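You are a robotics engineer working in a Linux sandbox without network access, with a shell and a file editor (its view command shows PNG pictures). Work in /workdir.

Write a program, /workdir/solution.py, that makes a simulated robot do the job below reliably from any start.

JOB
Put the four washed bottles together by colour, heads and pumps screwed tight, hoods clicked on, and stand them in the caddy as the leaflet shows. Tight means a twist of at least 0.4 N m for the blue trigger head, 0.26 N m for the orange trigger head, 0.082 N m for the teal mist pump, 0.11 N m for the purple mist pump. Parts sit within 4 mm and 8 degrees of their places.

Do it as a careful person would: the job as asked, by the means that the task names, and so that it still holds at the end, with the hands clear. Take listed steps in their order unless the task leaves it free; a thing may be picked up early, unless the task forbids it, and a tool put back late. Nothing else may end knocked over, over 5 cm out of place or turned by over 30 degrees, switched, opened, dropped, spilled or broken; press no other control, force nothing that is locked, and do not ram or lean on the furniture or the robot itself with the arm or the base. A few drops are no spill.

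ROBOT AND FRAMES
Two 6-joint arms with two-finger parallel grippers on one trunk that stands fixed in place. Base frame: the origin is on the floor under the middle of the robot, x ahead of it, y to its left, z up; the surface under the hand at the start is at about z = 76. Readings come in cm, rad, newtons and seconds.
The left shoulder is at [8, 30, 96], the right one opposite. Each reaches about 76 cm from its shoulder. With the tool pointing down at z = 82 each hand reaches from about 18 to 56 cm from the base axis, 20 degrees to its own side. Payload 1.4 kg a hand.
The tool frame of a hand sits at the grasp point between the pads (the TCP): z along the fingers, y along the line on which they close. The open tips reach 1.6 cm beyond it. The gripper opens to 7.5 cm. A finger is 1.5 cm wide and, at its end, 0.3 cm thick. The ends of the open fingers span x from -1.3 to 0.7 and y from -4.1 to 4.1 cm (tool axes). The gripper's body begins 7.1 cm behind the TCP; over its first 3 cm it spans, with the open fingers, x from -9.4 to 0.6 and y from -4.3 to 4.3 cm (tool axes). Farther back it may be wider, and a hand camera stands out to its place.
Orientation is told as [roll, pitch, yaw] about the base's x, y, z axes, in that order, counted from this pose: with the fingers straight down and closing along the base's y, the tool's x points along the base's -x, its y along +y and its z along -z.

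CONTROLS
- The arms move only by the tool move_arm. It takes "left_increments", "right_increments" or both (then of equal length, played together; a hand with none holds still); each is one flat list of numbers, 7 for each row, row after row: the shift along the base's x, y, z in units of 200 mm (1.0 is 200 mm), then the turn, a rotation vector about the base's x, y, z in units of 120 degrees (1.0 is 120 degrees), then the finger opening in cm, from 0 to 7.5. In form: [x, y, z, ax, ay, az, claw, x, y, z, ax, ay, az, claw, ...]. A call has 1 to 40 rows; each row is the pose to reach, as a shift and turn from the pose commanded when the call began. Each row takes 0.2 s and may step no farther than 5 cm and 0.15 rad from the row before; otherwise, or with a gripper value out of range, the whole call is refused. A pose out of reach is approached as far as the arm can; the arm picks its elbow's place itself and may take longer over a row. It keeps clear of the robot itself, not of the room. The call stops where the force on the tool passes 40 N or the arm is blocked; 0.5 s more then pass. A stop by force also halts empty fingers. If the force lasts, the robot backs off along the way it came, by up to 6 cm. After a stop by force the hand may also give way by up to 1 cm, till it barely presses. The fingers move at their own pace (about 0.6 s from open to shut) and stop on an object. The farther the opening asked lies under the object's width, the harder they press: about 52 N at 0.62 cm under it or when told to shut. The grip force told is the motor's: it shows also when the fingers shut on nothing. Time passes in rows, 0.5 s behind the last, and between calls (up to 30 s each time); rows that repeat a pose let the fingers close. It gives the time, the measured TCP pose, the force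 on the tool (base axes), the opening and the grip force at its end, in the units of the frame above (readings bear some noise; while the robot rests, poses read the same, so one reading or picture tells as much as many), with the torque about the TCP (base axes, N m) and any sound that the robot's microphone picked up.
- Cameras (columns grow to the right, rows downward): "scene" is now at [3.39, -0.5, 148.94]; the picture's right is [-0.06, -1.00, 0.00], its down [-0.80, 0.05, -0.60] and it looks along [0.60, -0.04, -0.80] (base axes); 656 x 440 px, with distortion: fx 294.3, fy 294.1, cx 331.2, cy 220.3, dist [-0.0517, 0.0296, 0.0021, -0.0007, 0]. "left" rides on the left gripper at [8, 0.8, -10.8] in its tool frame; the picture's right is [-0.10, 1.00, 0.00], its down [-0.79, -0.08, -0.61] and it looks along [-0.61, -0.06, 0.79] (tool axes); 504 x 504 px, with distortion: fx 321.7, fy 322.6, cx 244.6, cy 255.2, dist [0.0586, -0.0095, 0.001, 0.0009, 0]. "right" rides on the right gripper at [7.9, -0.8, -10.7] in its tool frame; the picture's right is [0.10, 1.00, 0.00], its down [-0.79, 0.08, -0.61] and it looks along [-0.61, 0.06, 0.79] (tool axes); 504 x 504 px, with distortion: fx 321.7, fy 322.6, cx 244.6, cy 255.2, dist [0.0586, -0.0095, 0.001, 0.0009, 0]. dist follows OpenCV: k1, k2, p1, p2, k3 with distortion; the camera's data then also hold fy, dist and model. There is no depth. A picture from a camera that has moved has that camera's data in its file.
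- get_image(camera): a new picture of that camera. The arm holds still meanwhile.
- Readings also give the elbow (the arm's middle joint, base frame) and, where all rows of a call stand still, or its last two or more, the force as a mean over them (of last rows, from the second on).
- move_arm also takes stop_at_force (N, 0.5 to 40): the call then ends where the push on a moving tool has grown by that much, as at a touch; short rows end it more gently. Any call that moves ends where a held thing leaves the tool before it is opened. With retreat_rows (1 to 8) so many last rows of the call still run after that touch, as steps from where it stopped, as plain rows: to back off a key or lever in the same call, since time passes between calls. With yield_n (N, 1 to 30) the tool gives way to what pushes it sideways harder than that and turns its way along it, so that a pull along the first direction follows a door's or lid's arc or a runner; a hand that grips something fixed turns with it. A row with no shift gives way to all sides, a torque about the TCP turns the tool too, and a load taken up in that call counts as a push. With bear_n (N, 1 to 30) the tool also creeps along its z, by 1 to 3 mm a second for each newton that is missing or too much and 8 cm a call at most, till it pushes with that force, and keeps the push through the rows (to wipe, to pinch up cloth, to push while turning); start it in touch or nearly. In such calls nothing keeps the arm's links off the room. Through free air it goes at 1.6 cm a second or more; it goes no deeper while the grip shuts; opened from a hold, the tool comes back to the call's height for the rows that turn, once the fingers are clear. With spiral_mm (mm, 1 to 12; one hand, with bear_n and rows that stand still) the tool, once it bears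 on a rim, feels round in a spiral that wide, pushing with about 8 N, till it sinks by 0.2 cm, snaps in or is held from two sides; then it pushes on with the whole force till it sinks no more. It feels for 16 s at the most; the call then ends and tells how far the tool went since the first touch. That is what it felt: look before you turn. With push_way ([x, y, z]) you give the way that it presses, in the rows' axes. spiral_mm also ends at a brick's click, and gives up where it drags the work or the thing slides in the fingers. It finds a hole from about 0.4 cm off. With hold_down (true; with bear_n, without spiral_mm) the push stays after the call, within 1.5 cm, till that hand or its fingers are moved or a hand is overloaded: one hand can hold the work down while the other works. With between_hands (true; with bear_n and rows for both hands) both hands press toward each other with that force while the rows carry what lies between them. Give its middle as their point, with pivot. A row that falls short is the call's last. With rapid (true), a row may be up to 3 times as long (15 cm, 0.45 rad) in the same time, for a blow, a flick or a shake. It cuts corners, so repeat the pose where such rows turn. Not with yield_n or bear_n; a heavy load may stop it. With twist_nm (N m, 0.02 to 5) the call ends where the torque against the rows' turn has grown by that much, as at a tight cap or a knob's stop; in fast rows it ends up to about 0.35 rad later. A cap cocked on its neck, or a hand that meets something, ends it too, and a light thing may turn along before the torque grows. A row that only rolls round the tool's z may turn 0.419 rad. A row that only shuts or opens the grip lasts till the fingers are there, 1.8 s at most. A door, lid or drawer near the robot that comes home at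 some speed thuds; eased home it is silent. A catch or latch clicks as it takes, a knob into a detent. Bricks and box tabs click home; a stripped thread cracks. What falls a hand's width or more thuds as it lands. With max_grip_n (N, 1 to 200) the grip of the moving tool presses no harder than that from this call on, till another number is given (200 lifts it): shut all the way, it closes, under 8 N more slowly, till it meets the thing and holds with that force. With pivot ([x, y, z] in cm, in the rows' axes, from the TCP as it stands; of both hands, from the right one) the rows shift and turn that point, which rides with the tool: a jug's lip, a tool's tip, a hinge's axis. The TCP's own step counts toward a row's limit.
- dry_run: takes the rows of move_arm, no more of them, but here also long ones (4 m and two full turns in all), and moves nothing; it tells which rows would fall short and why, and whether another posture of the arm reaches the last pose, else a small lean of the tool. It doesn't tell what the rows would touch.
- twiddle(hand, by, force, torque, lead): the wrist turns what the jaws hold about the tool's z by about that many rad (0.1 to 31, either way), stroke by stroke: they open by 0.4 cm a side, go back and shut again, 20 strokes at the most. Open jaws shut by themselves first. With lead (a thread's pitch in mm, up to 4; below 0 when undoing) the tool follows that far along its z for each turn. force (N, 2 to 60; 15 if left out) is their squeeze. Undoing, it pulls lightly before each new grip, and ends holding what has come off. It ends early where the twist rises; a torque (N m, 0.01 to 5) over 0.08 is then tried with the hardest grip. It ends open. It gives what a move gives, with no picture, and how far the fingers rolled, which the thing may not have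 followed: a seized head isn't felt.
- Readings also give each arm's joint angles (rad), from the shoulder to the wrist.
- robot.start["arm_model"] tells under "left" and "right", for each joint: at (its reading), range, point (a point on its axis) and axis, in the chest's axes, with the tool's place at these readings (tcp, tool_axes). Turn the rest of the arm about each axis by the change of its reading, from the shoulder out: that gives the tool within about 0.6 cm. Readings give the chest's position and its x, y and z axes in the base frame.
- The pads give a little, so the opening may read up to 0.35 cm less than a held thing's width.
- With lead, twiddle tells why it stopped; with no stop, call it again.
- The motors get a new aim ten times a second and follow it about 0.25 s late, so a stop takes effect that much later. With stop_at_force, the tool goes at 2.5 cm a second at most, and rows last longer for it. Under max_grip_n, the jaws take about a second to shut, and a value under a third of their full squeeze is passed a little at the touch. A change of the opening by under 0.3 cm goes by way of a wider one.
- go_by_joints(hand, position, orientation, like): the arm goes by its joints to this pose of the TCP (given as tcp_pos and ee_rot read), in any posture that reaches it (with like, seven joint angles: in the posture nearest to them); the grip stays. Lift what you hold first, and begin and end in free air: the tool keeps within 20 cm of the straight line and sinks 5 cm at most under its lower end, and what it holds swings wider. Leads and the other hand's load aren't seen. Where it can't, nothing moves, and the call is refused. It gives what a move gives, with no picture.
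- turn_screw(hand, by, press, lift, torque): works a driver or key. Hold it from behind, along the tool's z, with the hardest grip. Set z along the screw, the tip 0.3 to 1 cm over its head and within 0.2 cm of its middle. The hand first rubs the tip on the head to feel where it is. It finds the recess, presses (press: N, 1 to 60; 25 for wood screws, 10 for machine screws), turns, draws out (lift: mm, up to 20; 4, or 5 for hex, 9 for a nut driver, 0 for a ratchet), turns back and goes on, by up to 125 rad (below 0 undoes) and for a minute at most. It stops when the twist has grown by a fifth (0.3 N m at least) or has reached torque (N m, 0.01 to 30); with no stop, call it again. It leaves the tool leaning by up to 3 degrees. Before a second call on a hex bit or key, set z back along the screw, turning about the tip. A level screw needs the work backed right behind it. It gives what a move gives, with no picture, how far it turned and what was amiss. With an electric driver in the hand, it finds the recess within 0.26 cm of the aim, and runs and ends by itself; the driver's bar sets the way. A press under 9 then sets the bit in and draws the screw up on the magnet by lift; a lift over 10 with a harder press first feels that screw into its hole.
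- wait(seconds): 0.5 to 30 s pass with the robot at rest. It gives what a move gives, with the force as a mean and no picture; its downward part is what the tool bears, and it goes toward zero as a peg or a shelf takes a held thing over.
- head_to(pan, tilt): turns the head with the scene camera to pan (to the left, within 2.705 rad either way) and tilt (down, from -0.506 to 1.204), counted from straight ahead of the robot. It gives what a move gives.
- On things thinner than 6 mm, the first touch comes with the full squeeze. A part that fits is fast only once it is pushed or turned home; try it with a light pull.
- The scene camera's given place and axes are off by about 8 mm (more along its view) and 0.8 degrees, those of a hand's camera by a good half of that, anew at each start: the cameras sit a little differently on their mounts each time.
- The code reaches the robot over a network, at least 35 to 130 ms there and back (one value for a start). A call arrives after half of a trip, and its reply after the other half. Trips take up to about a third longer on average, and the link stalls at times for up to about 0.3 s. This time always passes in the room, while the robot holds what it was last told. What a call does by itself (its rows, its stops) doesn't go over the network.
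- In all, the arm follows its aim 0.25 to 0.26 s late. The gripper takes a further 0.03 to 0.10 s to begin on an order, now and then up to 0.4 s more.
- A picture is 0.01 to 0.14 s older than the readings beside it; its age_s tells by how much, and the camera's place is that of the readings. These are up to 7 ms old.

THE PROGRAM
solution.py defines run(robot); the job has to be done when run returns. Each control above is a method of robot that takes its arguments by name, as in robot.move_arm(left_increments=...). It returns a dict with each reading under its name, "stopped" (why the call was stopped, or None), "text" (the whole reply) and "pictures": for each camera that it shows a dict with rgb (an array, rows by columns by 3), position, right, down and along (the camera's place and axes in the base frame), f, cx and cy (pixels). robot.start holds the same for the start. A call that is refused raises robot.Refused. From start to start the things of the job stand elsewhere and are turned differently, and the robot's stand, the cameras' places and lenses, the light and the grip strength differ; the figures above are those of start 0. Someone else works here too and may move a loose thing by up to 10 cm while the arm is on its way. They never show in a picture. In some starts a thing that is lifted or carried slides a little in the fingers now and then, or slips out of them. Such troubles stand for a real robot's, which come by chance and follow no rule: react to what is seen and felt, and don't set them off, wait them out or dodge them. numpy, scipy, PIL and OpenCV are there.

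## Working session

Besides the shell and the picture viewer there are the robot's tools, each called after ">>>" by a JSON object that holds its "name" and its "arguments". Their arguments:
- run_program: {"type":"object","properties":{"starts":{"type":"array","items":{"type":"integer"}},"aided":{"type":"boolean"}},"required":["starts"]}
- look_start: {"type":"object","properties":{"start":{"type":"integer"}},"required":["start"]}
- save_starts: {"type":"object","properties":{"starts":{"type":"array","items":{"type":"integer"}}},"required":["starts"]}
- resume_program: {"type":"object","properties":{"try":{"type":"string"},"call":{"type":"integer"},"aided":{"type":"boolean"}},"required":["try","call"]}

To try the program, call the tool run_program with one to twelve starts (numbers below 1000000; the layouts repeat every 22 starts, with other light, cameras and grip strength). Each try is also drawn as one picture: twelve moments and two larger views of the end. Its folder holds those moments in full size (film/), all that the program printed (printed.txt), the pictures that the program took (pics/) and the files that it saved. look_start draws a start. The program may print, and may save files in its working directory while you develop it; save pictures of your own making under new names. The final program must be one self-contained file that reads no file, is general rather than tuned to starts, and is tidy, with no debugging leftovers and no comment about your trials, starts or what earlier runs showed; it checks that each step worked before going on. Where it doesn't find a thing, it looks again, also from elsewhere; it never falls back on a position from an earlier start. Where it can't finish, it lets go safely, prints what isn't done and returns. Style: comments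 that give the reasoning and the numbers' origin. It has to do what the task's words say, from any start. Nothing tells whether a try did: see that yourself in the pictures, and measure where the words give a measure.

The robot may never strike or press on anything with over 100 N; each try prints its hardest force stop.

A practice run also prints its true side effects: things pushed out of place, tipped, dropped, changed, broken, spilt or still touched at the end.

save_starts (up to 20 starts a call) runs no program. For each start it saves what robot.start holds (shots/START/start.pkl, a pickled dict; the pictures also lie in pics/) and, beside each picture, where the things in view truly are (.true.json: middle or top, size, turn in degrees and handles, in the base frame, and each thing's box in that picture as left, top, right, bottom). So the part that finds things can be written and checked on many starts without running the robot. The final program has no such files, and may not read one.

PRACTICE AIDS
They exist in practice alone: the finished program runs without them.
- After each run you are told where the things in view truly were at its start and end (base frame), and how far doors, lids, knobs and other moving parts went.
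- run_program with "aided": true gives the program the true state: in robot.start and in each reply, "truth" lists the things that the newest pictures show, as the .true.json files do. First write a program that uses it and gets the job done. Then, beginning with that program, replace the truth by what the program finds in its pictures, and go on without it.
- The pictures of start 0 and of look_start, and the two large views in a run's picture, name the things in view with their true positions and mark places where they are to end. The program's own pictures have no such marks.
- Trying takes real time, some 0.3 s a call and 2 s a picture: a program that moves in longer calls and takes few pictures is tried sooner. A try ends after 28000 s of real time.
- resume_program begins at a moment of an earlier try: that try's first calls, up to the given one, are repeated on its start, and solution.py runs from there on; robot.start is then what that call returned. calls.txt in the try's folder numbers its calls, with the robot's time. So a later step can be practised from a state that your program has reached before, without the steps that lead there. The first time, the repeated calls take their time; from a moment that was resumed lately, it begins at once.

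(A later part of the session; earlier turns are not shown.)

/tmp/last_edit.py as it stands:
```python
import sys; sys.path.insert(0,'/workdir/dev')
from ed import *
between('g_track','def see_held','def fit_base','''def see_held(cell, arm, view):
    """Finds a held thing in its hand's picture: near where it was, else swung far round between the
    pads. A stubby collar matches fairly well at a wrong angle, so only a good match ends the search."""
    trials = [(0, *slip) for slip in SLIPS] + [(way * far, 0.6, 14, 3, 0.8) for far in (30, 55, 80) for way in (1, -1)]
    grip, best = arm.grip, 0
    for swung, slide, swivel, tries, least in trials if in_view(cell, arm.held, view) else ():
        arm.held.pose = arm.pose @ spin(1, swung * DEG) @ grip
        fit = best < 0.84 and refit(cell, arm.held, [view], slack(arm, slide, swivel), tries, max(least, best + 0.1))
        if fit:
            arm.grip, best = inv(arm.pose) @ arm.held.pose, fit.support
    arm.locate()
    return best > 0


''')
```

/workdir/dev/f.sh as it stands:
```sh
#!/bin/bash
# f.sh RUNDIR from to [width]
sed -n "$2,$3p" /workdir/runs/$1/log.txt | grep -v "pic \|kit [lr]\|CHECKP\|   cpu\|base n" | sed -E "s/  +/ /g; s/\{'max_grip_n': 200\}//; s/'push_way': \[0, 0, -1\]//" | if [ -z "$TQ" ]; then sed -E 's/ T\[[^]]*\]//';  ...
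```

```bash
cd /workdir; bash dev/f.sh 032_start88 325 362 170; echo ......; bash dev/f.sh 032_start88 1325 1350 170
```

```text
 #185 t328.9 l n4 p[41.23, 35.18, 85.6] F[-1.2, 0.2, 0.8] o2.37/0.1 {'stop_at_force': 20} 
 #186 t330.1 l n2 p[41.25, 35.34, 85.43] F[-1.2, 0.0, 3.3] o2.37/0.1 
 #187 t331.1 l n2 p[41.3, 35.26, 85.64] F[0.3, 0.4, -1.7] o2.37/0.0 
 #188 t332.1 l n2 p[41.18, 35.27, 85.59] F[-0.1, -0.2, 0.2] o2.37/0.1 
 #189 t333.2 l n1 p[41.21, 35.22, 85.59] F[-0.6, -0.9, 0.3] o1.45/52.3  
 #190 t335.1 l n5 p[41.13, 35.21, 88.44] F[0.1, 0.2, -1.4] o1.45/52.2 {'stop_at_force': 25} 
 fit41 purple body n163 sup0.94 d[-0.01 0.04 0.03] r[ 1.1 0.8 -0. ] -> [-8.17 35. 79.52] ax[ 0.02 -0.01 1. ] TRUE err[-0.08 0.05 0.04] tilt0
 #192 t344.2 l n40 p[41.96, -33.54, 100.64] F[-5.0, 7.4, -1.6] o1.45/51.8 
 #193 t346.0 l n6 p[39.27, -35.53, 90.08] F[0.1, 0.7, 1.1] o1.45/52.2 
 fit42 purple body n163 sup0.93 d[-0.01 -0.05 -0.01] r[-1.1 -0.5 -0. ] -> [ -9.91 -35.3 80.2 ] ax[-0.01 0. 1. ] TRUE err[-0.24 -0.08 0.03] tilt0
 #195 t347.3 l n2 p[39.58, -35.73, 89.63] F[-2.7, 4.6, 0.6] o1.45/52.3 
 #196 t348.3 l n2 p[39.56, -35.73, 89.61] F[-0.2, 0.4, 0.9] o1.45/52.3 
 #197 t349.3 l n2 p[39.54, -35.71, 89.39] F[0.4, 0.6, 0.5] o1.45/51.5 
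 #198 t350.9 l n3 p[39.59, -35.79, 86.95] F[-2.0, 3.4, 0.3] o1.45/52.0 {'stop_at_force': 20} 
 #199 t351.9 l n2 p[39.6, -35.73, 86.77] F[1.2, -2.7, 0.4] o1.45/52.2 
 #200 t352.9 l n2 p[39.48, -35.65, 86.58] F[1.0, -2.6, 0.5] o1.45/51.5 {'stop_at_force': 20} 
 #201 t354.4 l n4 p[39.59, -35.88, 86.48] F[2.3, -4.3, 1.5] o1.45/51.9 {'bear_n': 3, } 
 #202 t355.7 l n1 p[39.58, -35.81, 86.3] F[-1.3, 1.6, 1.3] o2.35/0.1  
 #203 t358.1 l n9 p[38.39, -31.46, 86.49] F[2.3, -4.1, -1.4] o2.35/0.0 
 purple body MISSING
 fit43 purple body n134 sup0.17 d[0.2 0.03 0.03] r[-0. -0.1 0. ] -> [ -9.34 -35.71 76.63] ax[-0. 0. 1.] TRUE err[ 1.56 -5.61 2.85] tilt90
 fit44 purple body n135 sup0.19 d[0.2 0.1 0.04] r[-0. -0. -0.] -> [ -9.34 -35.64 76.64] ax[-0. 0. 1.] TRUE err[ 1.56 -5.54 2.87] tilt90
 fit45 purple body n136 sup0.19 d[0.19 0.22 0.06] r[-0. -0.1 -0. ] -> [ -9.34 -35.52 76.66] ax[-0. 0. 1.] TRUE err[ 1.55 -5.42 2.88] tilt90
 FAILED the purple body is not where it was
 #205 t359.8 l n3 p[38.79, -31.57, 87.95] F[0.4, -1.3, -2.4] o2.35/0.0 {'stop_at_force': 25} 
 #206 t368.5 l n40 p[26.08, 55.25, 111.8] F[0.7, 1.8, 2.2] o2.35/0.1 
 #207 t369.5 l n2 p[25.74, 54.94, 107.73] F[1.2, 1.1, 2.5] o2.35/0.0 
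 #209 t374.2 r n18 p[34.72, -41.45, 97.06] F[2.8, -2.0, 1.6] o5.98/0.1 
......
 #762 t1433.9 r n7 p[35.62, 25.58, 89.08] F[1.2, 4.4, -3.6] o3.25/52.2 {'stop_at_force': 20} 
 fit199 orange head n184 sup0.90 d[ 0.02 -0.01 -0. ] r[ 0.4 0.3 -0.1] -> [-13.45 25.69 88.69] ax[ 0.01 -0.02 1. ] TRUE err[0.04 0.08 0.31] tilt0
 fit200 orange body n173 sup0.94 d[-0.11 0.14 0.2 ] r[ 0.6 -1. 0. ] -> [-13.48 25.93 76.8 ] ax[-0.02 -0.01 1. ] TRUE err[-0.08 0.07 0.28] tilt0
 fit201 orange head n184 sup0.92 d[0.09 0.03 0.04] r[ 0.1 0.4 -0.1] -> [-13.39 25.72 88.73] ax[ 0.02 -0.02 1. ] TRUE err[0.09 0.12 0.35] tilt0
 COMPARE 1 (0.1, 1.5) [ 0.08 0.02 0.04 0.08 0.4 -0.13] [0.06 0.03 0.05 0.37 0.35 0.46]
 #765 t1435.7 r n3 p[35.52, 25.59, 89.28] F[-0.8, -5.1, 1.3] o3.25/51.9 
 #766 t1436.7 r n2 p[35.39, 25.68, 89.33] F[1.6, 4.2, -1.7] o3.25/51.3 
 #767 t1437.7 r n2 p[35.39, 25.71, 89.24] F[0.7, -2.8, 2.2] o3.25/52.4 
 #768 t1438.8 r n2 p[35.39, 25.74, 89.21] F[0.1, -4.8, 3.5] o3.25/51.8 {'stop_at_force': 20} ["right hand out of reach, approached as far as the arm can: row 2 (row 2: th
 FAILED the right hand met something: out of reach
 #769 t1443.6 r n10 p[35.84, 25.29, 99.08] F[-0.9, -0.8, -2.1] o3.25/51.4 {'stop_at_force': 25} ['the right forearm leant on something, up to 5 N'] 
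 STEP screw the orange head on
 #770 t1448.2 l n10 p[25.6, 54.75, 107.54] F[-1.8, -0.4, -2.4] o6.06/0.1 
 #771 t1454.3 r n27 p[37.07, 1.11, 83.82] F[2.6, 6.5, -0.6] o3.25/52.0 
 fit202 orange head n330 sup0.98 d[-0.05 -0.06 0.13] r[-0.5 0.4 0.5] -> [-13.01 0.7 82.6 ] ax[ 0.24 0.95 -0.22] TRUE err[ 0.01 -0.01 0.13] tilt102
```

```bash
cd /workdir; bash dev/f.sh 032_start76 1105 1250 165
```

```text
 #650 t1217.3 r n3 p[36.41, 0.68, 83.57] F[2.8, 2.5, 11.0] o1.1/58.7 {'stop_at_force': 20} 
 #651 t1218.3 r n2 p[36.2, 0.63, 83.28] F[-3.2, -2.3, 13.7] o1.1/58.3 
 #652 t1219.5 r n2 p[35.95, 0.47, 82.92] F[-0.6, 0.8, 12.3] o1.1/57.7 
 #653 t1220.5 r n2 p[35.96, 0.5, 82.82] F[-4.9, -4.5, 13.9] o1.1/58.1 
 #654 t1221.5 r n2 p[35.89, 0.43, 82.59] F[-7.2, -5.2, 15.2] o1.1/57.9 {'stop_at_force': 20} 
 #655 t1222.9 r n4 p[36.0, 0.49, 82.71] F[-5.3, -3.3, 5.9] o1.1/58.0 {'bear_n': 3, } 
 #656 t1223.9 r n1 p[37.49, 1.5, 82.26] F[-1.6, -2.9, 0.3] o2.4/0.0  
 #657 t1225.5 r n5 p[37.05, 1.41, 86.5] F[-0.1, 0.6, -0.8] o2.4/0.1 
 fit158 orange head n313 sup0.59 d[-0.24 -0.28 -0.31] r[ 1.5 1.2 -3.1] -> [-12.19 11.03 78.34] ax[ 0.22 -0.97 -0.03] TRUE err[ 0.69 0.35 -0.13] tilt102
 fit159 orange head n315 sup0.61 d[-0.36 -0.37 -0.18] r[ 2.5 0.7 -3. ] -> [-12.31 10.94 78.51] ax[ 0.23 -0.97 -0.04] TRUE err[0.56 0.25 0.06] tilt102
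 fit160 orange head n330 sup0.67 d[-0.31 -0.34 -0.26] r[ 7.1 -9.1 -2.2] -> [-12.31 10.95 78.5 ] ax[ 0.24 -0.97 -0.07] TRUE err[0.45 0.21 0.04] tilt102
 #659 t1227.5 r n3 p[35.72, 0.35, 87.18] F[-4.2, -4.3, -1.3] o2.4/0.1 {'stop_at_force': 25} 
 #660 t1229.1 r n5 p[37.95, 4.65, 84.01] F[-0.3, -0.8, -0.4] o2.4/0.1 
 #662 t1234.9 r n24 p[25.86, -54.81, 107.63] F[-0.4, -1.0, -0.4] o2.4/0.1 
 #663 t1239.5 l n20 p[38.78, 7.01, 84.91] F[-2.7, 0.7, 1.3] o7.35/0.0 
 fit161 orange head n763 sup0.67 d[ 0.04 0.21 -0.25] r[8. 1.7 4.9] -> [-12.47 11.05 78.62] ax[ 0.32 -0.92 -0.21] TRUE err[0.16 0.13 0.41] tilt102
 FAILED the orange head is not where it was
 #665 t1244.8 l n21 p[25.79, 54.92, 107.71] F[1.4, 1.3, 0.8] o7.35/0.0 
 #667 t1250.8 l n25 p[44.34, 17.38, 100.8] F[-2.1, 1.3, -1.7] o7.35/0.1 
 #668 t1252.2 l n4 p[42.31, 9.68, 99.21] F[4.8, -3.0, 1.2] o7.35/0.1 
 orange head search 2 [0.94 0.93 0.85]
 STEP screw the orange head on
 #670 t1255.7 l n7 p[34.47, 1.7, 84.71] F[0.9, 0.3, 1.7] o7.35/0.0 
 #672 t1261.7 l n25 p[31.28, 51.63, 104.87] F[3.0, 2.1, 2.1] o7.35/0.0 
 #673 t1263.1 l n4 p[25.54, 55.14, 107.46] F[1.1, 1.2, 1.2] o7.35/0.1 
 #674 t1268.4 r n23 p[38.75, 2.88, 83.9] F[1.0, 1.2, 1.5] o2.4/0.0 
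 fit162 orange head n847 sup0.87 d[-0.03 -0.14 -0.12] r[ 0. 1.8 -0.5] -> [-12.51 10.8 78.7 ] ax[ 0.33 -0.92 -0.22] TRUE err[-0.04 -0.09 0.13] tilt102
 PICK orange head right collar m15.4 op+0.6 z1.0 | tilt39 az112 p[-12.1 9.8 78.9] lw0.69 -> tilt63 az48 p[-14.2 -28.7 88.5] lw0.33
 #676 t1274.3 r n8 p[39.82, -1.21, 90.22] F[-5.2, -2.7, -1.0] o2.4/0.1 
 #677 t1276.1 r n1 p[39.84, -1.17, 90.3] F[0.1, -0.5, 0.8] o3.9/0.1  
 fit163 orange head n280 sup0.96 d[0. 0.16 0.09] r[ 0.5 0.1 -0.3] -> [-12.49 10.96 78.69] ax[ 0.32 -0.92 -0.22] TRUE err[-0.01 0.07 0.13] tilt102
 #679 t1277.8 r n4 p[38.82, 2.41, 82.06] F[-0.1, -0.6, 0.9] o3.9/0.1 
 fit164 orange head n354 sup0.97 d[-0.05 0.11 0.02] r[0.2 0.1 0.1] -> [-12.55 11.06 78.64] ax[ 0.32 -0.92 -0.23] TRUE err[-0.07 0.16 0.09] tilt102
 #681 t1279.0 r n2 p[38.31, 2.94, 81.16] F[0.7, 0.0, 0.6] o3.9/0.1 
 #682 t1280.0 r n2 p[38.07, 3.75, 80.34] F[-3.2, -2.7, 1.3] o3.9/0.1 
 #683 t1281.0 r n2 p[38.06, 3.85, 80.42] F[-2.9, -2.5, 0.1] o3.9/0.0 
 #684 t1282.0 r n2 p[38.25, 3.72, 80.38] F[1.9, 1.8, 0.5] o3.9/0.1 
 #685 t1283.0 r n2 p[38.1, 3.77, 80.36] F[4.2, 3.1, -1.8] o3.9/0.0 
 #686 t1284.0 r n2 p[38.09, 3.71, 80.31] F[2.1, 1.1, 0.2] o3.9/0.1 
 #687 t1285.5 r n3 p[37.62, 5.04, 78.7] F[-0.1, 1.2, 1.6] o3.9/0.1 {'stop_at_force': 20} 
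 #688 t1286.5 r n2 p[37.6, 5.22, 78.59] F[-2.2, -1.7, -0.1] o3.9/0.1 
 #689 t1287.5 r n2 p[37.55, 5.23, 78.59] F[0.5, 1.0, -0.5] o3.9/0.0 
 #690 t1288.5 r n1 p[37.56, 5.21, 78.61] F[-1.1, -1.7, 0.0] o3.27/57.8  
 #691 t1290.3 r n4 p[37.38, 5.22, 81.34] F[0.7, -0.4, -1.3] o3.27/57.1 {'stop_at_force': 25} 
 fit165 orange head n405 sup0.92 d[-0.01 0. 0.09] r[-0.8 -0.4 0.3] -> [-12.8 11.04 81.34] ax[ 0.32 -0.92 -0.21] TRUE err[-0.02 0.15 0.06] tilt102
 #693 t1298.3 r n35 p[37.84, -23.86, 95.88] F[3.4, -2.3, 0.0] o3.2/58.3 
 #694 t1301.5 r n13 p[35.86, -32.86, 99.14] F[-0.6, 1.4, -0.6] o3.2/58.4 
 fit166 orange head n405 sup0.19 d[0.06 0.06 0.07] r[-0.2 -0.4 -0.1] -> [-13.86 -28.29 99.05] ax[-0.01 0.02 1. ] TRUE err[ 0.63 0.67 -1.7 ] tilt64
 fit167 orange head n429 sup0.31 d[0.3 0.31 0.35] r[-1.5 1. 1.9] -> [-13.68 -28.09 99.33] ax[0.01 0.04 1. ] TRUE err[ 0.79 0.84 -1.42] tilt64
 fit168 orange head n516 sup0.39 d[0.57 0.7 1.29] r[-6.9 5.9 -5.9] -> [-13.65 -27.93 100.31] ax[0.1 0.13 0.99] TRUE err[ 0.57 0.76 -0.42] tilt64
 fit169 orange head n441 sup0.37 d[1.77 2.05 0.7 ] r[-22.3 21.3 -2. ] -> [-12.8 -26.96 99.69] ax[0.01 0.02 1. ] TRUE err[ 1.64 1.98 -1.08] tilt64
 fit170 orange head n471 sup0.48 d[ 1.71 2.07 -0.64] r[-5.6 2.6 -2.4] -> [-12.72 -26.83 98.4 ] ax[0.38 0.45 0.81] TRUE err[ 0.98 1.26 -1.97] tilt64
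 fit171 orange head n328 sup0.30 d[1.92 2.14 0.79] r[-21.4 13.8 2.4] -> [-12.15 -26.42 99.77] ax[-0.35 -0.34 0.87] TRUE err[ 3.03 3.28 -0.69] tilt64
 fit172 orange head n482 sup0.69 d[1.14 1.33 0.65] r[-1.4 11. 6.5] -> [-13.49 -27.91 99.99] ax[0.56 0.7 0.45] TRUE err[-0.1 -0.23 0.23] tilt64
 fit173 orange head n314 sup0.31 d[-0.76 -0.94 0.76] r[-17.5 10.4 1.1] -> [-14.54 -29.1 100.1 ] ax[-0.58 -0.63 0.51] TRUE err[1.09 1.16 0.37] tilt64
 fit174 orange head n480 sup0.59 d[1.06 1.21 1.41] r[15. -7.1 1.3] -> [-13.6 -27.91 100.05] ax[0.6 0.67 0.43] TRUE err[-0.3 -0.23 0.35] tilt64
 #696 t1309.2 l n29 p[39.63, -21.67, 107.14] F[-3.0, 5.2, -1.2] o7.35/0.0 
 #697 t1310.4 l n3 p[32.95, -27.08, 106.98] F[0.5, -1.1, -0.4] o7.35/0.0 
 fit175 orange body n219 sup0.82 d[-0.08 -0.1 0.32] r[ 0.4 0.4 -0. ] -> [-14.04 -28.45 76.92] ax[ 0.01 -0.01 1. ] TRUE err[-0. -0.08 0.39] tilt0
 fit176 orange body n219 sup0.83 d[-0.08 -0.1 0.33] r[0.4 0.4 0. ] -> [-14.04 -28.44 76.93] ax[ 0.01 -0.01 1. ] TRUE err[-0. -0.08 0.4 ] tilt0
 fit177 orange head n417 sup0.20 d[-0.04 0.03 0.17] r[-0.1 -0.6 -0.6] -> [-13.95 -28.3 99.19] ax[-0.02 0.02 1. ] TRUE err[ 0.55 0.66 -1.57] tilt65
 fit178 orange head n423 sup0.30 d[0.24 0.29 0.33] r[-1.7 0.9 2. ] -> [-13.74 -28.11 99.35] ax[0.01 0.04 1. ] TRUE err[ 0.73 0.82 -1.4 ] tilt65
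 fit179 orange head n331 sup0.12 d[ 0. -0.01 0.04] r[-0.2 0.9 -0.3] -> [-13.97 -28.35 99.06] ax[0.01 0.02 1. ] TRUE err[ 0.48 0.61 -1.71] tilt65
 fit180 orange head n315 sup0.20 d[-0.29 -0.22 0.43] r[-2.4 2.4 -2.7] -> [-14.34 -28.65 99.45] ax[0.04 0.06 1. ] TRUE err[ 0.04 0.22 -1.31] tilt65
 FAILED the orange head does not show in the fingers
 #699 t1311.9 r n2 p[35.88, -32.85, 99.14] F[1.0, 0.0, -0.3] o3.2/58.4 {'stop_at_force': 25} 
 #700 t1318.7 l n30 p[30.05, 53.89, 107.5] F[1.9, 2.9, 2.1] o7.35/0.0 
 #701 t1319.8 l n2 p[25.93, 54.71, 107.38] F[-2.0, -2.5, -3.8] o7.35/0.0 
 #702 t1327.8 r n37 p[38.63, -9.31, 86.35] F[-1.1, -0.8, 0.5] o3.2/58.2 
 #703 t1330.7 r n11 p[38.16, 0.55, 82.83] F[-1.8, -4.8, 11.2] o3.17/57.9 
 fit181 orange head n404 sup0.15 d[ 0.02 -0.04 0.07] r[ 0.4 -0.8 0.4] -> [-11.75 6.45 83.29] ax[ 0.11 -0.97 -0.23] TRUE err[-0.18 1.79 -0.16] tilt155
 fit182 orange head n427 sup0.20 d[-0.03 0.06 -0.03] r[ 9.9 0.7 -0.4] -> [-11.74 6.42 83.61] ax[ 0.09 -0.92 -0.39] TRUE err[-0.13 1.67 0.48] tilt155
 fit183 orange head n459 sup0.49 d[-0.16 1. -2.9 ] r[23.8 3. -0.7] -> [-11.82 7.06 81.28] ax[ 0.06 -0.8 -0.6 ] TRUE err[-0.17 2.07 -1.42] tilt155
 fit184 orange head n412 sup0.26 d[-0.16 1.16 -2.01] r[40. 2. -0.8] -> [-11.86 7.33 82.49] ax[ 0.11 -0.92 -0.39] TRUE err[-0.29 2.57 -0.65] tilt155
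 fit185 orange head n428 sup0.57 d[-0.03 0.02 -2.02] r[16.3 -0.4 -2.5] -> [-11.69 5.93 82.18] ax[ 0.03 -0.52 -0.86] TRUE err[ 0.03 0.41 -0.03] tilt155
 fit186 orange head n328 sup0.23 d[-0.12 -0.13 -3.12] r[28.9 -4.6 6. ] -> [-11.98 6.32 80.46] ax[ 0.17 -0.95 0.25] TRUE err[-0.51 1.58 -4.01] tilt155
 fit187 orange head n483 sup0.81 d[ 0.08 -0.7 -1.66] r[-1.1 -2.7 0.8] -> [-11.72 5.6 82.44] ax[ 0.05 -0.4 -0.92] TRUE err[-0.03 -0.18 0.34] tilt155
 fit188 orange head n275 sup0.20 d[ 0.04 -0.85 1.1 ] r[-4.5 -3.2 5.2] -> [-11.58 4.39 83.42] ax[ 0.07 -0.3 0.95] TRUE err[ 0.08 -1.66 -2.35] tilt155
 fit189 orange head n484 sup0.78 d[ 0.15 -1.36 -1.76] r[-26. -4.8 5.5] -> [-11.73 5.68 82.4 ] ax[ 0.05 -0.4 -0.92] TRUE err[-0.04 -0.13 0.32] tilt155
 #705 t1337.0 r n24 p[38.42, 1.42, 81.62] F[-3.5, -3.8, 0.4] o3.17/58.0 
 #706 t1338.6 r n5 p[38.23, 1.31, 81.94] F[6.0, 6.1, -0.7] o3.17/58.4 
 #707 t1339.5 r n2 p[38.21, 1.3, 81.92] F[1.2, 1.8, -0.5] o3.17/58.4 
 #708 t1340.5 r n2 p[38.1, 1.34, 81.85] F[4.9, 5.8, -1.0] o3.17/57.9 
 fit190 orange head n486 sup0.81 d[ 0.03 -0.01 0.11] r[-0.4 -1. -0. ] -> [-11.87 5.83 80.71] ax[ 0.14 -0.96 -0.24] TRUE err[-0.06 0.04 0.57] tilt102
 fit191 orange head n484 sup0.82 d[ 0.02 -0.01 0.15] r[-0.2 -2.3 -0.4] -> [-11.87 5.83 80.75] ax[ 0.14 -0.96 -0.24] TRUE err[-0.06 0.03 0.59] tilt102
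 fit192 orange head n473 sup0.89 d[ 0.05 -0.02 0.17] r[ 2.4 -18.2 -4.1] -> [-11.85 5.82 80.78] ax[ 0.15 -0.96 -0.24] TRUE err[-0.03 0.07 0.45] tilt102
 fit193 orange head n483 sup0.60 d[-0.05 0.1 -1.72] r[14.3 0.3 0.4] -> [-11.91 5.78 79.98] ax[ 0.17 -0.99 0.03] TRUE err[-0.15 0.02 -0.68] tilt102
 fit194 orange head n475 sup0.84 d[ 0.19 -1.09 1.57] r[-29.9 -4.7 0.5] -> [-11.86 5.83 80.75] ax[ 0.14 -0.96 -0.24] TRUE err[-0.06 0.03 0.61] tilt102
 fit195 orange head n463 sup0.48 d[-0.07 -0.3 -3.56] r[23.7 5.8 -4.1] -> [-11.86 5.8 78.9 ] ax[ 0.14 -0.95 0.28] TRUE err[-0.04 0. -2.19] tilt102
 fit196 orange head n450 sup0.48 d[ 0.28 -1.78 0.25] r[-27.6 -1.8 3.5] -> [-11.85 5.93 79.89] ax[ 0.11 -0.74 -0.66] TRUE err[ 0.01 -0.31 0.6 ] tilt102
 fit197 orange head n538 sup0.33 d[ 0.14 -1.92 -1.8 ] r[38.9 5.8 -3.2] -> [-11.78 5.08 81.31] ax[ 0.16 -0.88 0.44] TRUE err[-0. -0.86 -0.11] tilt102
 fit198 orange head n327 sup0.38 d[ 0.07 -0.83 -1.11] r[0.3 0.8 0.9] -> [-11.9 6.26 79.38] ax[-0.01 0.08 -1. ] TRUE err[ 0.2 -1.55 0.74] tilt102
 #710 t1342.5 r n2 p[37.94, 1.31, 81.8] F[-4.1, -4.9, -0.3] o3.17/58.0 
 #711 t1343.5 r n2 p[37.94, 1.32, 81.82] F[0.2, -0.2, 0.2] o3.17/58.4 ['right hand out of reach, approached as far as the arm can: row 2 (row 2: joint 4 at its end (
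 #712 t1344.5 r n2 p[37.91, 1.31, 81.98] F[2.1, 3.3, 0.6] o3.17/57.9 
 #713 t1345.5 r n2 p[37.9, 1.3, 81.96] F[1.2, 0.2, -0.3] o3.17/58.3 
 FAILED the right arm cannot go straight there
 #714 t1351.3 r n26 p[38.0, 0.49, 82.84] F[2.8, 2.9, -1.0] o3.15/58.1 {'stop_at_force': 25} 
 #715 t1355.0 r n15 p[37.89, -5.16, 83.33] F[2.8, 2.6, -0.9] o3.15/57.9 
 fit199 orange head n481 sup0.58 d[0. 0.23 0.05] r[-1.2 -2. 1.4] -> [-11.95 -0.46 82.4 ] ax[ 0.45 -0.87 -0.19] TRUE err[-0.09 0.28 0.85] tilt90
 fit200 orange head n466 sup0.61 d[-0. 0.22 0.03] r[-1.4 -5. 1. ] -> [-11.96 -0.47 82.31] ax[ 0.45 -0.88 -0.16] TRUE err[-0.1 0.28 0.69] tilt90
 fit201 orange head n449 sup0.61 d[-0. 0.2 0.03] r[-2.1 -6.8 0.8] -> [-11.97 -0.48 82.25] ax[ 0.45 -0.88 -0.14] TRUE err[-0.11 0.28 0.56] tilt90
 fit202 orange head n508 sup0.84 d[-0.04 0.04 -1.31] r[19. -6.1 2.8] -> [-11.88 -0.7 82.18] ax[ 0.47 -0.88 0.05] TRUE err[-0.04 0.04 0.04] tilt90
 #717 t1358.1 r n9 p[38.02, -5.38, 82.64] F[-5.0, -4.8, 0.2] o3.15/57.7 
 #718 t1359.1 r n2 p[38.03, -5.48, 82.77] F[-3.0, -2.2, -0.9] o3.15/58.1 
 #719 t1360.7 r n4 p[38.15, -5.39, 80.39] F[-0.3, 1.0, 0.9] o3.15/57.6 {'stop_at_force': 20} 
 #720 t1361.7 r n2 p[38.06, -5.39, 80.15] F[3.2, 3.1, 0.5] o3.15/57.9 
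 #721 t1362.7 r n2 p[37.99, -5.41, 80.02] F[2.0, 2.6, 3.5] o3.15/57.8 {'stop_at_force': 20} 
 #722 t1364.1 r n4 p[37.98, -5.43, 79.96] F[0.3, 0.2, 3.8] o3.15/58.1 {'bear_n': 3, } 
 #723 t1365.1 r n1 p[37.9, -5.49, 79.78] F[-2.2, -1.3, 0.7] o3.95/0.2  
```

```bash
cd /workdir; grep -h "hanging, standing" runs/0{27,29,30,31,32}*/log.txt | sed -E 's/np.float64//g; s/[^0-9. ]//g' | awk '{printf "%.2f/%.2f ", $1, $2}' | tr ' ' '\n' | sort | tr '\n' ' '; echo; bash dev/f.sh 032_start81 1130 1310 150
```

```text
0.16/0.34 0.48/0.70 0.75/0.10 0.89/0.27 0.89/0.36 0.90/0.35 0.90/0.56 0.90/0.75 0.91/0.56 0.92/0.67 0.94/0.17 0.94/0.22 0.94/0.64 0.95/0.51 0.95/0.66 0.96/0.28 0.96/0.29 0.97/0.23 0.97/0.26 0.97/0.47 0.98/0.23 0.98/0.31 0.98/0.32 0.98/0.40 0.98/0.49 0.98/0.67 0.99/0.17 0.99/0.25 0.99/0.27 0.99/0.38 0.99/0.40 0.99/0.47 0.99/0.49 0.99/0.51 1.00/0.10 1.00/0.14 1.00/0.15 1.00/0.16 1.00/0.18 1.00/0.18 1.00/0.20 1.00/0.20 1.00/0.27 1.00/0.27 1.00/0.27 1.00/0.28 1.00/0.32 1.00/0.32 1.00/0.33 1.00/0.39 1.00/0.40 1.00/0.40 1.00/0.41 1.00/0.43 1.00/0.44 1.00/0.47 1.00/0.47 1.00/0.48 1.00/0.48 1.00/0.49 1.00/0.49 1.00/0.50 1.00/0.50 1.00/0.51 1.00/0.52 1.00/0.52 1.00/0.52 1.00/0.53 1.00/0.54 1.00/0.54 1.00/0.54 1.00/0.55 1.00/0.55 1.00/0.56 1.00/0.56 1.00/0.56 1.00/0.57 1.00/0.57 1.00/0.58 1.00/0.58 1.00/0.58 1.00/0.58 1.00/0.59 1.00/0.60 1.00/0.61 1.00/0.61 1.00/0.63 1.00/0.63 1.00/0.64 1.00/0.64 1.00/0.64 1.00/0.64 1.00/0.68 1.00/0.69 1.00/0.70 1.00/0.70 1.00/0.70 1.00/0.73 1.00/0.83 
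 STEP undo the jammed thread of the blue bottle
 #602 t1240.9 r n37 p[34.39, -20.96, 103.53] F[3.0, 0.2, 2.5] o1.85/59.8 
 #603 t1243.9 r n12 p[32.4, -25.47, 94.83] F[1.5, -0.8, 0.8] o1.85/60.3 
 fit159 blue bottle n295 sup0.95 d[-0.02 -0.01 0.02] r[-0.2 0.1 -0.2] -> [-12.17 -10.61 80.63] ax[0.01 0.01 1. ] TRUE err[-0.03 0.04 0.2 ] tilt1
 #605 t1245.2 r n2 p[32.39, -25.74, 93.83] F[0.7, 0.4, 1.3] o1.85/59.6 
 #606 t1246.2 r n2 p[32.28, -25.72, 93.6] F[2.3, 0.2, 0.2] o1.85/60.1 
 #607 t1247.2 r n2 p[32.27, -25.69, 93.65] F[0.5, -1.0, -2.1] o1.85/60.2 
 #608 t1248.3 r n2 p[32.28, -25.7, 93.65] F[0.9, -0.9, -0.2] o1.85/59.8 
 #609 t1249.8 r n3 p[32.39, -25.65, 91.57] F[-0.3, 0.2, 0.2] o1.85/59.9 {'stop_at_force': 20} 
 #610 t1250.8 r n2 p[32.27, -25.66, 91.4] F[-1.2, 0.6, -1.1] o1.85/60.0 
 #611 t1252.0 r n2 p[32.21, -25.64, 90.96] F[-2.6, -1.0, 3.8] o1.85/59.9 {'stop_at_force': 20} 
 #612 t1253.4 r n4 p[32.24, -25.65, 90.96] F[-2.3, -0.3, 2.9] o1.85/60.2 {'bear_n': 3, } 
 #613 t1254.4 r n1 p[32.22, -25.61, 90.86] F[-0.9, 0.0, 0.6] o3.94/0.1  
 #614 t1256.0 r n5 p[32.27, -25.69, 95.3] F[-0.1, 0.5, -0.8] o3.94/0.1 
 fit160 blue bottle n284 sup0.99 d[-0.03 -0.12 0.14] r[ 0.2 0.1 -0.2] -> [-12.19 -10.74 76.74] ax[ 0. -0. 1.] TRUE err[0.02 0.05 0.22] tilt0
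 STEP undo the jammed thread of the blue bottle
 PICK blue bottle right shroud m6.4 op+2.2 z14.7 | tilt0 az110 p[-12.2 -10.8 91.4] lw0.45
 #616 t1262.7 r n25 p[31.49, -26.53, 99.8] F[-2.2, -0.8, -1.0] o3.94/0.1 
 #617 t1263.9 r n3 p[32.65, -26.12, 100.26] F[-0.2, -1.0, -1.1] o3.94/0.0 
 #618 t1264.8 r n1 p[32.65, -26.11, 100.26] F[0.0, -0.3, -0.2] o3.94/0.2  
 fit161 blue bottle n210 sup0.97 d[0.01 0.06 0.11] r[-0.3 0. 0.3] -> [-12.17 -10.74 76.71] ax[0. 0. 1.] TRUE err[0.03 0.09 0.19] tilt0
 #620 t1266.3 r n3 p[32.36, -25.89, 95.73] F[2.4, 0.3, 0.8] o3.94/0.1 
 fit162 blue bottle n251 sup0.97 d[-0.02 0.02 0.14] r[-0.4 0.1 -0. ] -> [-12.2 -10.74 76.74] ax[0. 0.01 1. ] TRUE err[0.01 0.1 0.22] tilt0
 #622 t1267.6 r n2 p[32.62, -25.84, 94.71] F[0.5, -0.1, 0.3] o3.94/0.1 
 #623 t1268.7 r n2 p[32.53, -25.85, 93.62] F[-0.1, 0.0, 1.7] o3.94/0.1 
 #624 t1270.3 r n3 p[32.52, -25.83, 91.11] F[-1.1, -0.9, -0.1] o3.94/0.1 {'stop_at_force': 20} 
 #625 t1271.3 r n2 p[32.52, -25.83, 91.13] F[-1.6, -0.1, -1.4] o3.94/0.1 
 #626 t1272.3 r n2 p[32.53, -25.83, 91.13] F[0.0, -0.8, -0.8] o3.94/0.1 
 #627 t1273.3 r n2 p[32.55, -25.88, 91.27] F[-1.7, -0.3, -0.7] o3.94/0.0 
 #628 t1274.4 r n1 p[32.57, -25.88, 91.27] F[0.2, -0.4, -0.6] o1.83/59.8  
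 #629 t1279.8 r n24 p[32.35, -25.76, 91.17] F[-2.8, 0.2, -0.5] o1.83/59.8 
 fit163 blue head n174 sup0.94 d[-0.02 0.06 0.1 ] r[ 0.9 0.5 -0.4] -> [-12.19 -10.49 87.5 ] ax[ 0.01 -0.01 1. ] TRUE err[-0.1 0.06 0.12] tilt0
 #631 t1281.1 r n2 p[32.17, -25.77, 91.12] F[1.6, -0.1, 5.0] o1.83/60.2 
 #632 t1282.1 r n2 p[32.21, -25.8, 91.12] F[2.3, -0.1, 4.3] o1.83/60.2 
 #633 t1283.1 r n2 p[32.18, -25.75, 91.1] F[2.6, 0.2, 6.4] o1.83/59.7 
 #634 t1284.1 r n2 p[32.2, -25.74, 91.1] F[-1.7, 0.3, 5.3] o1.83/59.8 
 #635 t1285.5 r n4 p[32.21, -25.76, 91.09] F[-2.0, -0.7, 6.0] o1.83/59.8 {'bear_n': 5, } 
 #636 t1291.2 r n25 p[31.51, -26.52, 91.35] F[-1.0, 2.3, 16.7] o1.83/59.6 {'bear_n': 16, } 
 #637 t1292.8 r n5 p[31.42, -26.7, 91.29] F[-3.0, 2.3, 23.1] o1.83/59.7 {'bear_n': 16, } 
 #638 t1294.7 r n4 p[32.49, -26.45, 93.77] F[-0.4, 0.5, 0.0] o1.83/59.9 {'stop_at_force': 20} 
 fit164 blue head n172 sup0.93 d[ 0.01 -0.04 0.06] r[-0.4 0.3 0.1] -> [-12.16 -11.21 90.2 ] ax[ 0.03 -0.03 1. ] TRUE err[ 0.02 -0.15 0.15] tilt4
 hanging, standing [np.float64(1.0), np.float64(0.15000000000000008)]
 FAILED the blue head does not come off
 STEP undo the jammed thread of the blue bottle
 #640 t1297.4 r n8 p[32.56, -24.58, 94.7] F[-0.4, -0.5, -0.1] o1.83/59.5 
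 fit165 blue bottle n251 sup0.96 d[ 0.05 0.14 -0.09] r[ 0.7 -0.4 -0.3] -> [-12.04 -9.14 80.28] ax[-0.01 -0.01 1. ] TRUE err[-0.08 -0.02 0.36] tilt2
 #642 t1298.8 r n2 p[32.66, -24.59, 94.06] F[1.7, -0.8, -0.3] o1.83/59.6 
 #643 t1299.8 r n2 p[32.69, -24.65, 94.08] F[-0.4, 0.0, -0.9] o1.83/60.3 
 #644 t1301.5 r n3 p[32.46, -24.72, 91.5] F[0.1, -0.2, 0.6] o1.83/60.1 {'stop_at_force': 20} 
 #645 t1302.5 r n2 p[32.49, -24.73, 91.33] F[-0.1, 2.1, 9.3] o1.83/59.7 {'stop_at_force': 20} 
 #646 t1303.9 r n4 p[32.5, -24.71, 91.36] F[-1.9, -0.2, 3.0] o1.83/60.1 {'bear_n': 3, } 
 #647 t1305.0 r n1 p[32.53, -24.77, 91.23] F[-0.6, -0.2, 1.3] o3.92/0.1  
 #648 t1306.6 r n5 p[32.64, -24.69, 95.51] F[-2.4, -1.4, -2.5] o3.92/0.1 
 fit166 blue bottle n301 sup0.96 d[-0.08 0.14 0.21] r[-0.7 -0. 0.1] -> [-12.26 -9.38 76.81] ax[-0. 0.01 1. ] TRUE err[-0.06 0.08 0.28] tilt0
 STEP undo the jammed thread of the blue bottle
 PICK blue bottle right shroud m6.3 op+2.2 z14.7 | tilt1 az-89 p[-12.3 -9.2 91.5] lw0.44
 #650 t1308.5 r n3 p[32.53, -24.42, 100.33] F[-0.9, -0.9, -1.6] o3.92/0.1 
 #651 t1309.3 r n1 p[32.54, -24.41, 100.33] F[-0.9, -0.5, -0.3] o3.92/0.1  
 fit167 blue bottle n215 sup0.98 d[ 0. -0.03 0.15] r[-0.5 -0.1 0.1] -> [-12.25 -9.4 76.75] ax[-0. 0.01 1. ] TRUE err[-0.06 0.06 0.23] tilt0
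 #653 t1310.8 r n3 p[32.34, -24.53, 95.77] F[2.2, 0.7, 0.5] o3.92/0.1 
 fit168 blue bottle n250 sup0.98 d[-0.01 0.01 0.23] r[-0.6 -0. -0. ] -> [-12.27 -9.4 76.83] ax[-0. 0.01 1. ] TRUE err[-0.07 0.06 0.3 ] tilt0
 #655 t1312.2 r n2 p[32.45, -24.52, 94.84] F[0.7, 0.3, 1.3] o3.92/0.0 
 #656 t1313.2 r n2 p[32.39, -24.51, 93.64] F[2.2, -1.0, -0.3] o3.92/0.1 
 #657 t1314.8 r n3 p[32.49, -24.51, 91.3] F[-0.2, 1.1, 1.9] o3.92/0.0 {'stop_at_force': 20} 
 #658 t1315.8 r n1 p[32.51, -24.56, 91.29] F[-2.6, -0.7, 0.3] o1.85/60.3  
 #659 t1321.4 r n25 p[32.01, -24.35, 91.28] F[4.0, 0.4, -0.2] o1.85/60.2 
 fit169 blue head n173 sup0.93 d[-0.03 0.08 0.19] r[ 0.8 0.5 -0.5] -> [-12.61 -9.06 87.66] ax[ 0.02 -0.01 1. ] TRUE err[-0.09 0.09 0.08] tilt1
 #661 t1322.7 r n2 p[32.12, -24.51, 91.2] F[0.5, 0.1, 5.1] o1.85/59.6 
 #662 t1323.7 r n2 p[32.11, -24.52, 91.15] F[-2.3, 0.1, 8.6] o1.85/59.4 
 #663 t1324.7 r n2 p[32.07, -24.54, 91.16] F[-1.7, -0.3, 9.1] o1.85/60.0 
 #664 t1325.7 r n2 p[32.11, -24.53, 91.13] F[-2.3, -0.6, 11.0] o1.85/60.4 
 #665 t1327.2 r n4 p[32.15, -24.52, 91.14] F[-2.7, -1.4, 6.8] o1.85/59.8 {'bear_n': 5, } 
 #666 t1332.8 r n25 p[31.71, -26.07, 91.37] F[-1.2, 0.7, 18.1] o1.85/60.2 {'bear_n': 16, } 
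 #667 t1334.4 r n5 p[32.08, -26.46, 91.26] F[-0.3, 0.0, 14.9] o1.85/60.3 {'bear_n': 16, } 
 #668 t1336.2 r n4 p[33.03, -25.07, 93.55] F[-0.7, -0.7, -2.7] o1.85/60.1 {'stop_at_force': 20} 
 fit170 blue head n174 sup0.89 d[ 0.03 -0.06 0.09] r[-0.8 -0.2 0.1] -> [-11.6 -9.96 90.08] ax[ 0.03 -0. 1. ] TRUE err[ 0.06 -0.07 0.23] tilt3
 hanging, standing [np.float64(0.16250000000000003), np.float64(0.3395303326810177)]
 fit171 blue body n163 sup0.53 d[ 0.39 0.33 -0.04] r[ 0.1 -0.2 0. ] -> [-12.74 -11.46 76.56] ax[-0. -0. 1.] TRUE err[ 0.04 -0.37 -0.36] tilt12
 fit172 blue body n154 sup0.56 d[ 0.29 0.66 -0.02] r[-0.3 0.5 0. ] -> [-12.91 -11.18 76.58] ax[0.01 0.01 1. ] TRUE err[-0.06 -0.04 -0.34] tilt12
 fit173 blue body n183 sup0.41 d[ 1.06 -0.36 0.01] r[ 0.1 0.1 -0. ] -> [-12.1 -12.16 76.61] ax[ 0. -0. 1.] TRUE err[ 0.71 -1.07 -0.32] tilt12
 FAILED the blue body is not where it was
 #670 t1340.2 r n8 p[32.19, -26.19, 100.35] F[1.4, -0.4, -1.3] o1.85/60.1 {'stop_at_force': 25} 
 #671 t1341.8 r n32 p[32.19, -26.19, 100.36] F[0.9, 0.4, -2.5] o1.85/59.8 ['right hand out of reach, approached as far as the arm can: row 1 (row 1: j
 FAILED the right arm stopped on its way: out of reach
 #672 t1349.2 r n29 p[35.87, 17.0, 84.67] F[-1.1, -4.5, 3.0] o1.85/59.7 
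 fit174 blue head n191 sup0.92 d[ 0.06 0.05 -0.01] r[ 0. -0.3 0.2] -> [-5.77 32.74 83.41] ax[-0.92 -0.2 0.35] TRUE err[ 0.05 -0.1 0.07] tilt69
 #674 t1350.5 r n2 p[35.98, 16.93, 84.26] F[0.0, -1.0, 1.4] o1.85/59.9 
 #675 t1351.5 r n2 p[35.94, 16.9, 84.27] F[-0.6, -3.3, 0.8] o1.85/59.9 
 #676 t1352.5 r n2 p[35.98, 16.86, 84.18] F[-1.3, -2.0, 1.4] o1.85/59.9 
 #677 t1353.9 r n3 p[35.95, 16.88, 82.72] F[-0.5, -2.0, 2.0] o1.85/59.3 {'stop_at_force': 20} ["right hand out of reach, approached as far as the arm 
 FAILED the right hand met something: out of reach
 #678 t1355.4 r n3 p[35.94, 17.0, 84.41] F[0.0, -0.4, -2.0] o1.85/60.1 {'stop_at_force': 25} 
 #679 t1358.8 r n11 p[38.21, 11.44, 87.01] F[1.2, 7.0, -1.4] o1.85/60.1 
 fit175 blue head n197 sup0.90 d[-0.01 -0. 0.02] r[ 0.1 -0.5 -0.1] -> [-3.73 25.92 85. ] ax[-0.86 0.18 0.47] TRUE err[ 0.1 -0.05 0.39] tilt61
 #681 t1360.1 r n2 p[38.2, 11.31, 86.55] F[0.3, 4.0, -0.3] o1.85/60.0 
 #682 t1361.1 r n2 p[38.23, 11.26, 86.47] F[-1.8, -3.0, 2.3] o1.85/59.7 
 #683 t1362.1 r n2 p[38.33, 11.2, 86.47] F[0.9, 6.0, 2.8] o1.85/59.7 
 #684 t1363.1 r n2 p[38.27, 11.33, 86.41] F[-1.2, -2.7, 2.9] o1.85/59.9 
 #685 t1364.9 r n4 p[38.67, 11.02, 85.98] F[-0.5, -0.1, 13.6] o1.85/60.2 {'stop_at_force': 20} 
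 #686 t1366.4 r n4 p[38.72, 10.96, 85.73] F[-1.4, 3.5, 20.3] o1.85/59.8 
 #687 t1368.2 r n4 p[39.05, 11.02, 85.22] F[-3.0, 1.2, 26.8] o1.85/59.9 {'stop_at_force': 20} 
 #688 t1369.6 r n4 p[38.74, 11.45, 85.66] F[-1.5, 3.4, 17.6] o1.85/60.2 {'bear_n': 3, } 
 #689 t1370.6 r n1 p[37.03, 11.97, 80.87] F[0.3, 4.1, -2.3] o3.94/0.2  
 #690 t1372.2 r n5 p[33.72, 12.5, 83.65] F[1.3, 7.4, -1.5] o3.94/0.0 
 blue head MISSING
 fit176 blue head n250 sup0.06 d[-0.01 -0.08 -0.13] r[ 0. -0.3 0.3] -> [-3.14 25.76 83.6 ] ax[-0.87 0.18 0.47] TRUE err[3.19 0.1 4.09] tilt74
 fit177 blue head n281 sup0.06 d[0.57 0.42 0.41] r[-1.4 -1.2 -1. ] -> [-2.55 26.19 84.18] ax[-0.87 0.21 0.45] TRUE err[3.8 0.46 4.7 ] tilt74
 fit178 blue head n253 sup0.26 d[ 2.71 -0.81 0.29] r[ 9.1 -5. -11.9] -> [-0.46 24.75 84.09] ax[-0.85 0.29 0.44] TRUE err[ 5.98 -1.13 4.76] tilt74
 FAILED the blue head is not where it was
 #692 t1375.3 r n7 p[34.83, 12.23, 88.33] F[-0.6, -8.1, 0.4] o3.94/0.0 {'stop_at_force': 25} 
 #693 t1382.0 r n30 p[25.59, -54.73, 107.73] F[1.7, -0.6, 3.0] o3.94/0.0 
 #695 t1386.0 r n15 p[23.7, -35.56, 98.32] F[0.8, 0.0, 1.0] o3.94/0.0 
 #697 t1390.1 r n15 p[25.46, -54.7, 107.57] F[2.1, -2.0, 3.2] o3.94/0.0 
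 #698 t1395.5 l n24 p[37.53, 23.43, 98.29] F[-1.6, -0.4, -1.5] o7.5/0.0 
 blue body search 3 [0.88]
 purple bottle search 3 [0.78 0.71 0.61]
 blue head search 3 [0.98 0.98 0.78]
 STEP tighten the purple pump
 #700 t1405.1 l n24 p[25.57, 54.64, 107.62] F[-0.2, 0.6, -1.0] o7.5/0.1 
 #701 t1410.6 r n24 p[38.46, 1.56, 83.39] F[-0.3, -0.7, 0.5] o3.94/0.0 
 #703 t1414.5 r n15 p[36.98, 1.41, 82.87] F[-2.1, -2.0, -0.5] o3.94/0.1 
 fit179 purple bottle n419 sup0.67 d[-0.11 -0.16 -0.07] r[-1.7 0.8 0.5] -> [-7.22 23.38 78.38] ax[-0.41 -0.91 -0.02] TRUE err[-0.02 0.04 0.1 ] tilt90
 FAILED the purple bottle is not where it was
STOPPED failure cap
cpu 182.103354372 MB 450
```

```bash
cd /workdir; grep -c "STEP click" runs/0{27,29,30,32}*/log.txt | tr '\n' ' '; echo; grep -h "FAILED" runs/0{27,29,32}*/log.txt | grep -v start81 | sed -E 's/(teal|purple|blue|orange)/C/; s/(left|right)/H/' | cut -c1-90 | sort | uniq -c | sort -rn; cat dev/stub.py; cat dev/hooks.py; cat dev/e.sh
```

```text
runs/027_start45/log.txt:1 runs/027_start46/log.txt:1 runs/027_start47/log.txt:1 runs/027_start48/log.txt:1 runs/027_start49/log.txt:2 runs/027_start51/log.txt:0 runs/029_start53/log.txt:1 runs/029_start54/log.txt:0 runs/029_start55/log.txt:1 runs/029_start58/log.txt:0 runs/029_start59/log.txt:0 runs/029_start60/log.txt:0 runs/030_start61/log.txt:0 runs/030_start62/log.txt:1 runs/030_start63/log.txt:0 runs/030_start64/log.txt:1 runs/030_start65/log.txt:0 runs/030_start66/log.txt:0 runs/032_start69/log.txt:1 runs/032_start76/log.txt:0 runs/032_start80/log.txt:0 runs/032_start81/log.txt:0 runs/032_start82/log.txt:0 runs/032_start88/log.txt:0 
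      8    FAILED the C head is not where it was
      5    FAILED the C head is nowhere to be seen
      5    FAILED the C bottle is not where it was
      5    FAILED the C bottle does not stand H in the caddy
      4    FAILED the C body is not where it was
      3    FAILED the H hand does not see the C bottle
      3    FAILED the H arm cannot go straight there
      3    FAILED the C head does not show in the fingers
      3    FAILED neither a grasp nor a push frees the C head
      2    FAILED the H hand met something: out of reach
      2    FAILED the C pump does not come off
      2    FAILED the C hood does not go over its pump
      1    FAILED the tube of the C pump missed the neck
      1    FAILED the H arm stopped on its way: out of reach
      1    FAILED the C hood lies otherwise than it seemed
      1    FAILED the C head does not come off
      1    FAILED the C body slipped in the fingers
import sys
sys.path.insert(0,'/workdir/dev')
from drv import *
CAP.update(t=2300,fails=7)
run=main(lib.run)
# practice-only troubles, to exercise the recoveries
import lib,drv
from drv import *
R=np.random.default_rng(START)
def cock(tilts):
    plain=lib.touch_down
    def touch_down(cell,arm,force):
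        if force==5 and arm.held and arm.held.colour in tilts and arm.held.kinds[0] in TUBE:
            c=arm.held; u=R.uniform(0,7); th=tilts.pop(c.colour)*DEG
            T=nudged(c.pose,np.array([0,0,0,th*np.cos(u),th*np.sin(u),0]),at(c.pose,0.5*UP))
            cell.line(arm,T@inv(arm.grip)); cell.settle(arm,T@inv(arm.grip),0.12,arm.grip[:3,3]); plain(cell,arm,force)
            see_held(cell,arm,look(cell,arm))
            tr=cell.robot.truth; P('   HOOK cock',c,th/DEG,[tr[NAMES[k](c.colour)].get('tilt') for k in (c.kinds[0],'body')])
        plain(cell,arm,force)
    lib.touch_down=touch_down
def drops(count,p):
    plain=Cell.follow; left=[count]
    def follow(cell,arm,path,speed=1.0,**o):
        if arm.held and speed==0.7 and not o and left[0] and len(path)>12 and R.random()<p:
            left[0]-=1; plain(cell,arm,path[:R.integers(3,len(path))],speed)
            P('   HOOK drop',arm.held,arm.held.middle); cell.jaws(arm,arm.opening+1.2); cell.move(arm,[[0]*6]*3); cell.jaws(arm,0)
        return plain(cell,arm,path,speed,**o)
    Cell.follow=follow
def swivels(count):
    plain=lib.take; left=[count]
    def take(cell,thing,pick):
        plain(cell,thing,pick)
        if left[0] and thing.kinds in (('head',),('pump',)):
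            left[0]-=1; arm=pick.arm; g=arm.grip; arm.grip=spin(1,R.choice([-1,1])*R.uniform(25,60)*DEG)@g; arm.locate()
            ok=see_held(cell,arm,look(cell,arm)); P('   HOOK swivel',thing,ok,step_between(g,arm.grip,g[:3,3])*[1,1,1,57,57,57]); arm.grip=g; arm.locate()
    lib.take=take
def jams(counts):
    plain=lib.screw_home
    def screw_home(cell,arm,start,width):
        c=arm.held.colour
        if not counts.get(c): return plain(cell,arm,start,width)
        counts[c]-=1; P('   HOOK jam',c); cell.jaws(cell.other(arm),0,30); before=arm.pose; turn(cell,arm,0.6); arm.held.turned+=rolled(arm,before)
    lib.screw_home=screw_home
#!/bin/bash
# edit script from stdin, kept in /tmp/last_edit.py
(echo "import sys; sys.path.insert(0,'/workdir/dev')"; echo "from ed import *"; cat) > /tmp/last_edit.py
rm -rf /tmp/src_bak; cp -r /workdir/src /tmp/src_bak
python /tmp/last_edit.py || { cp /tmp/src_bak/*.py /workdir/src/; echo "EDIT ROLLED BACK"; }
```

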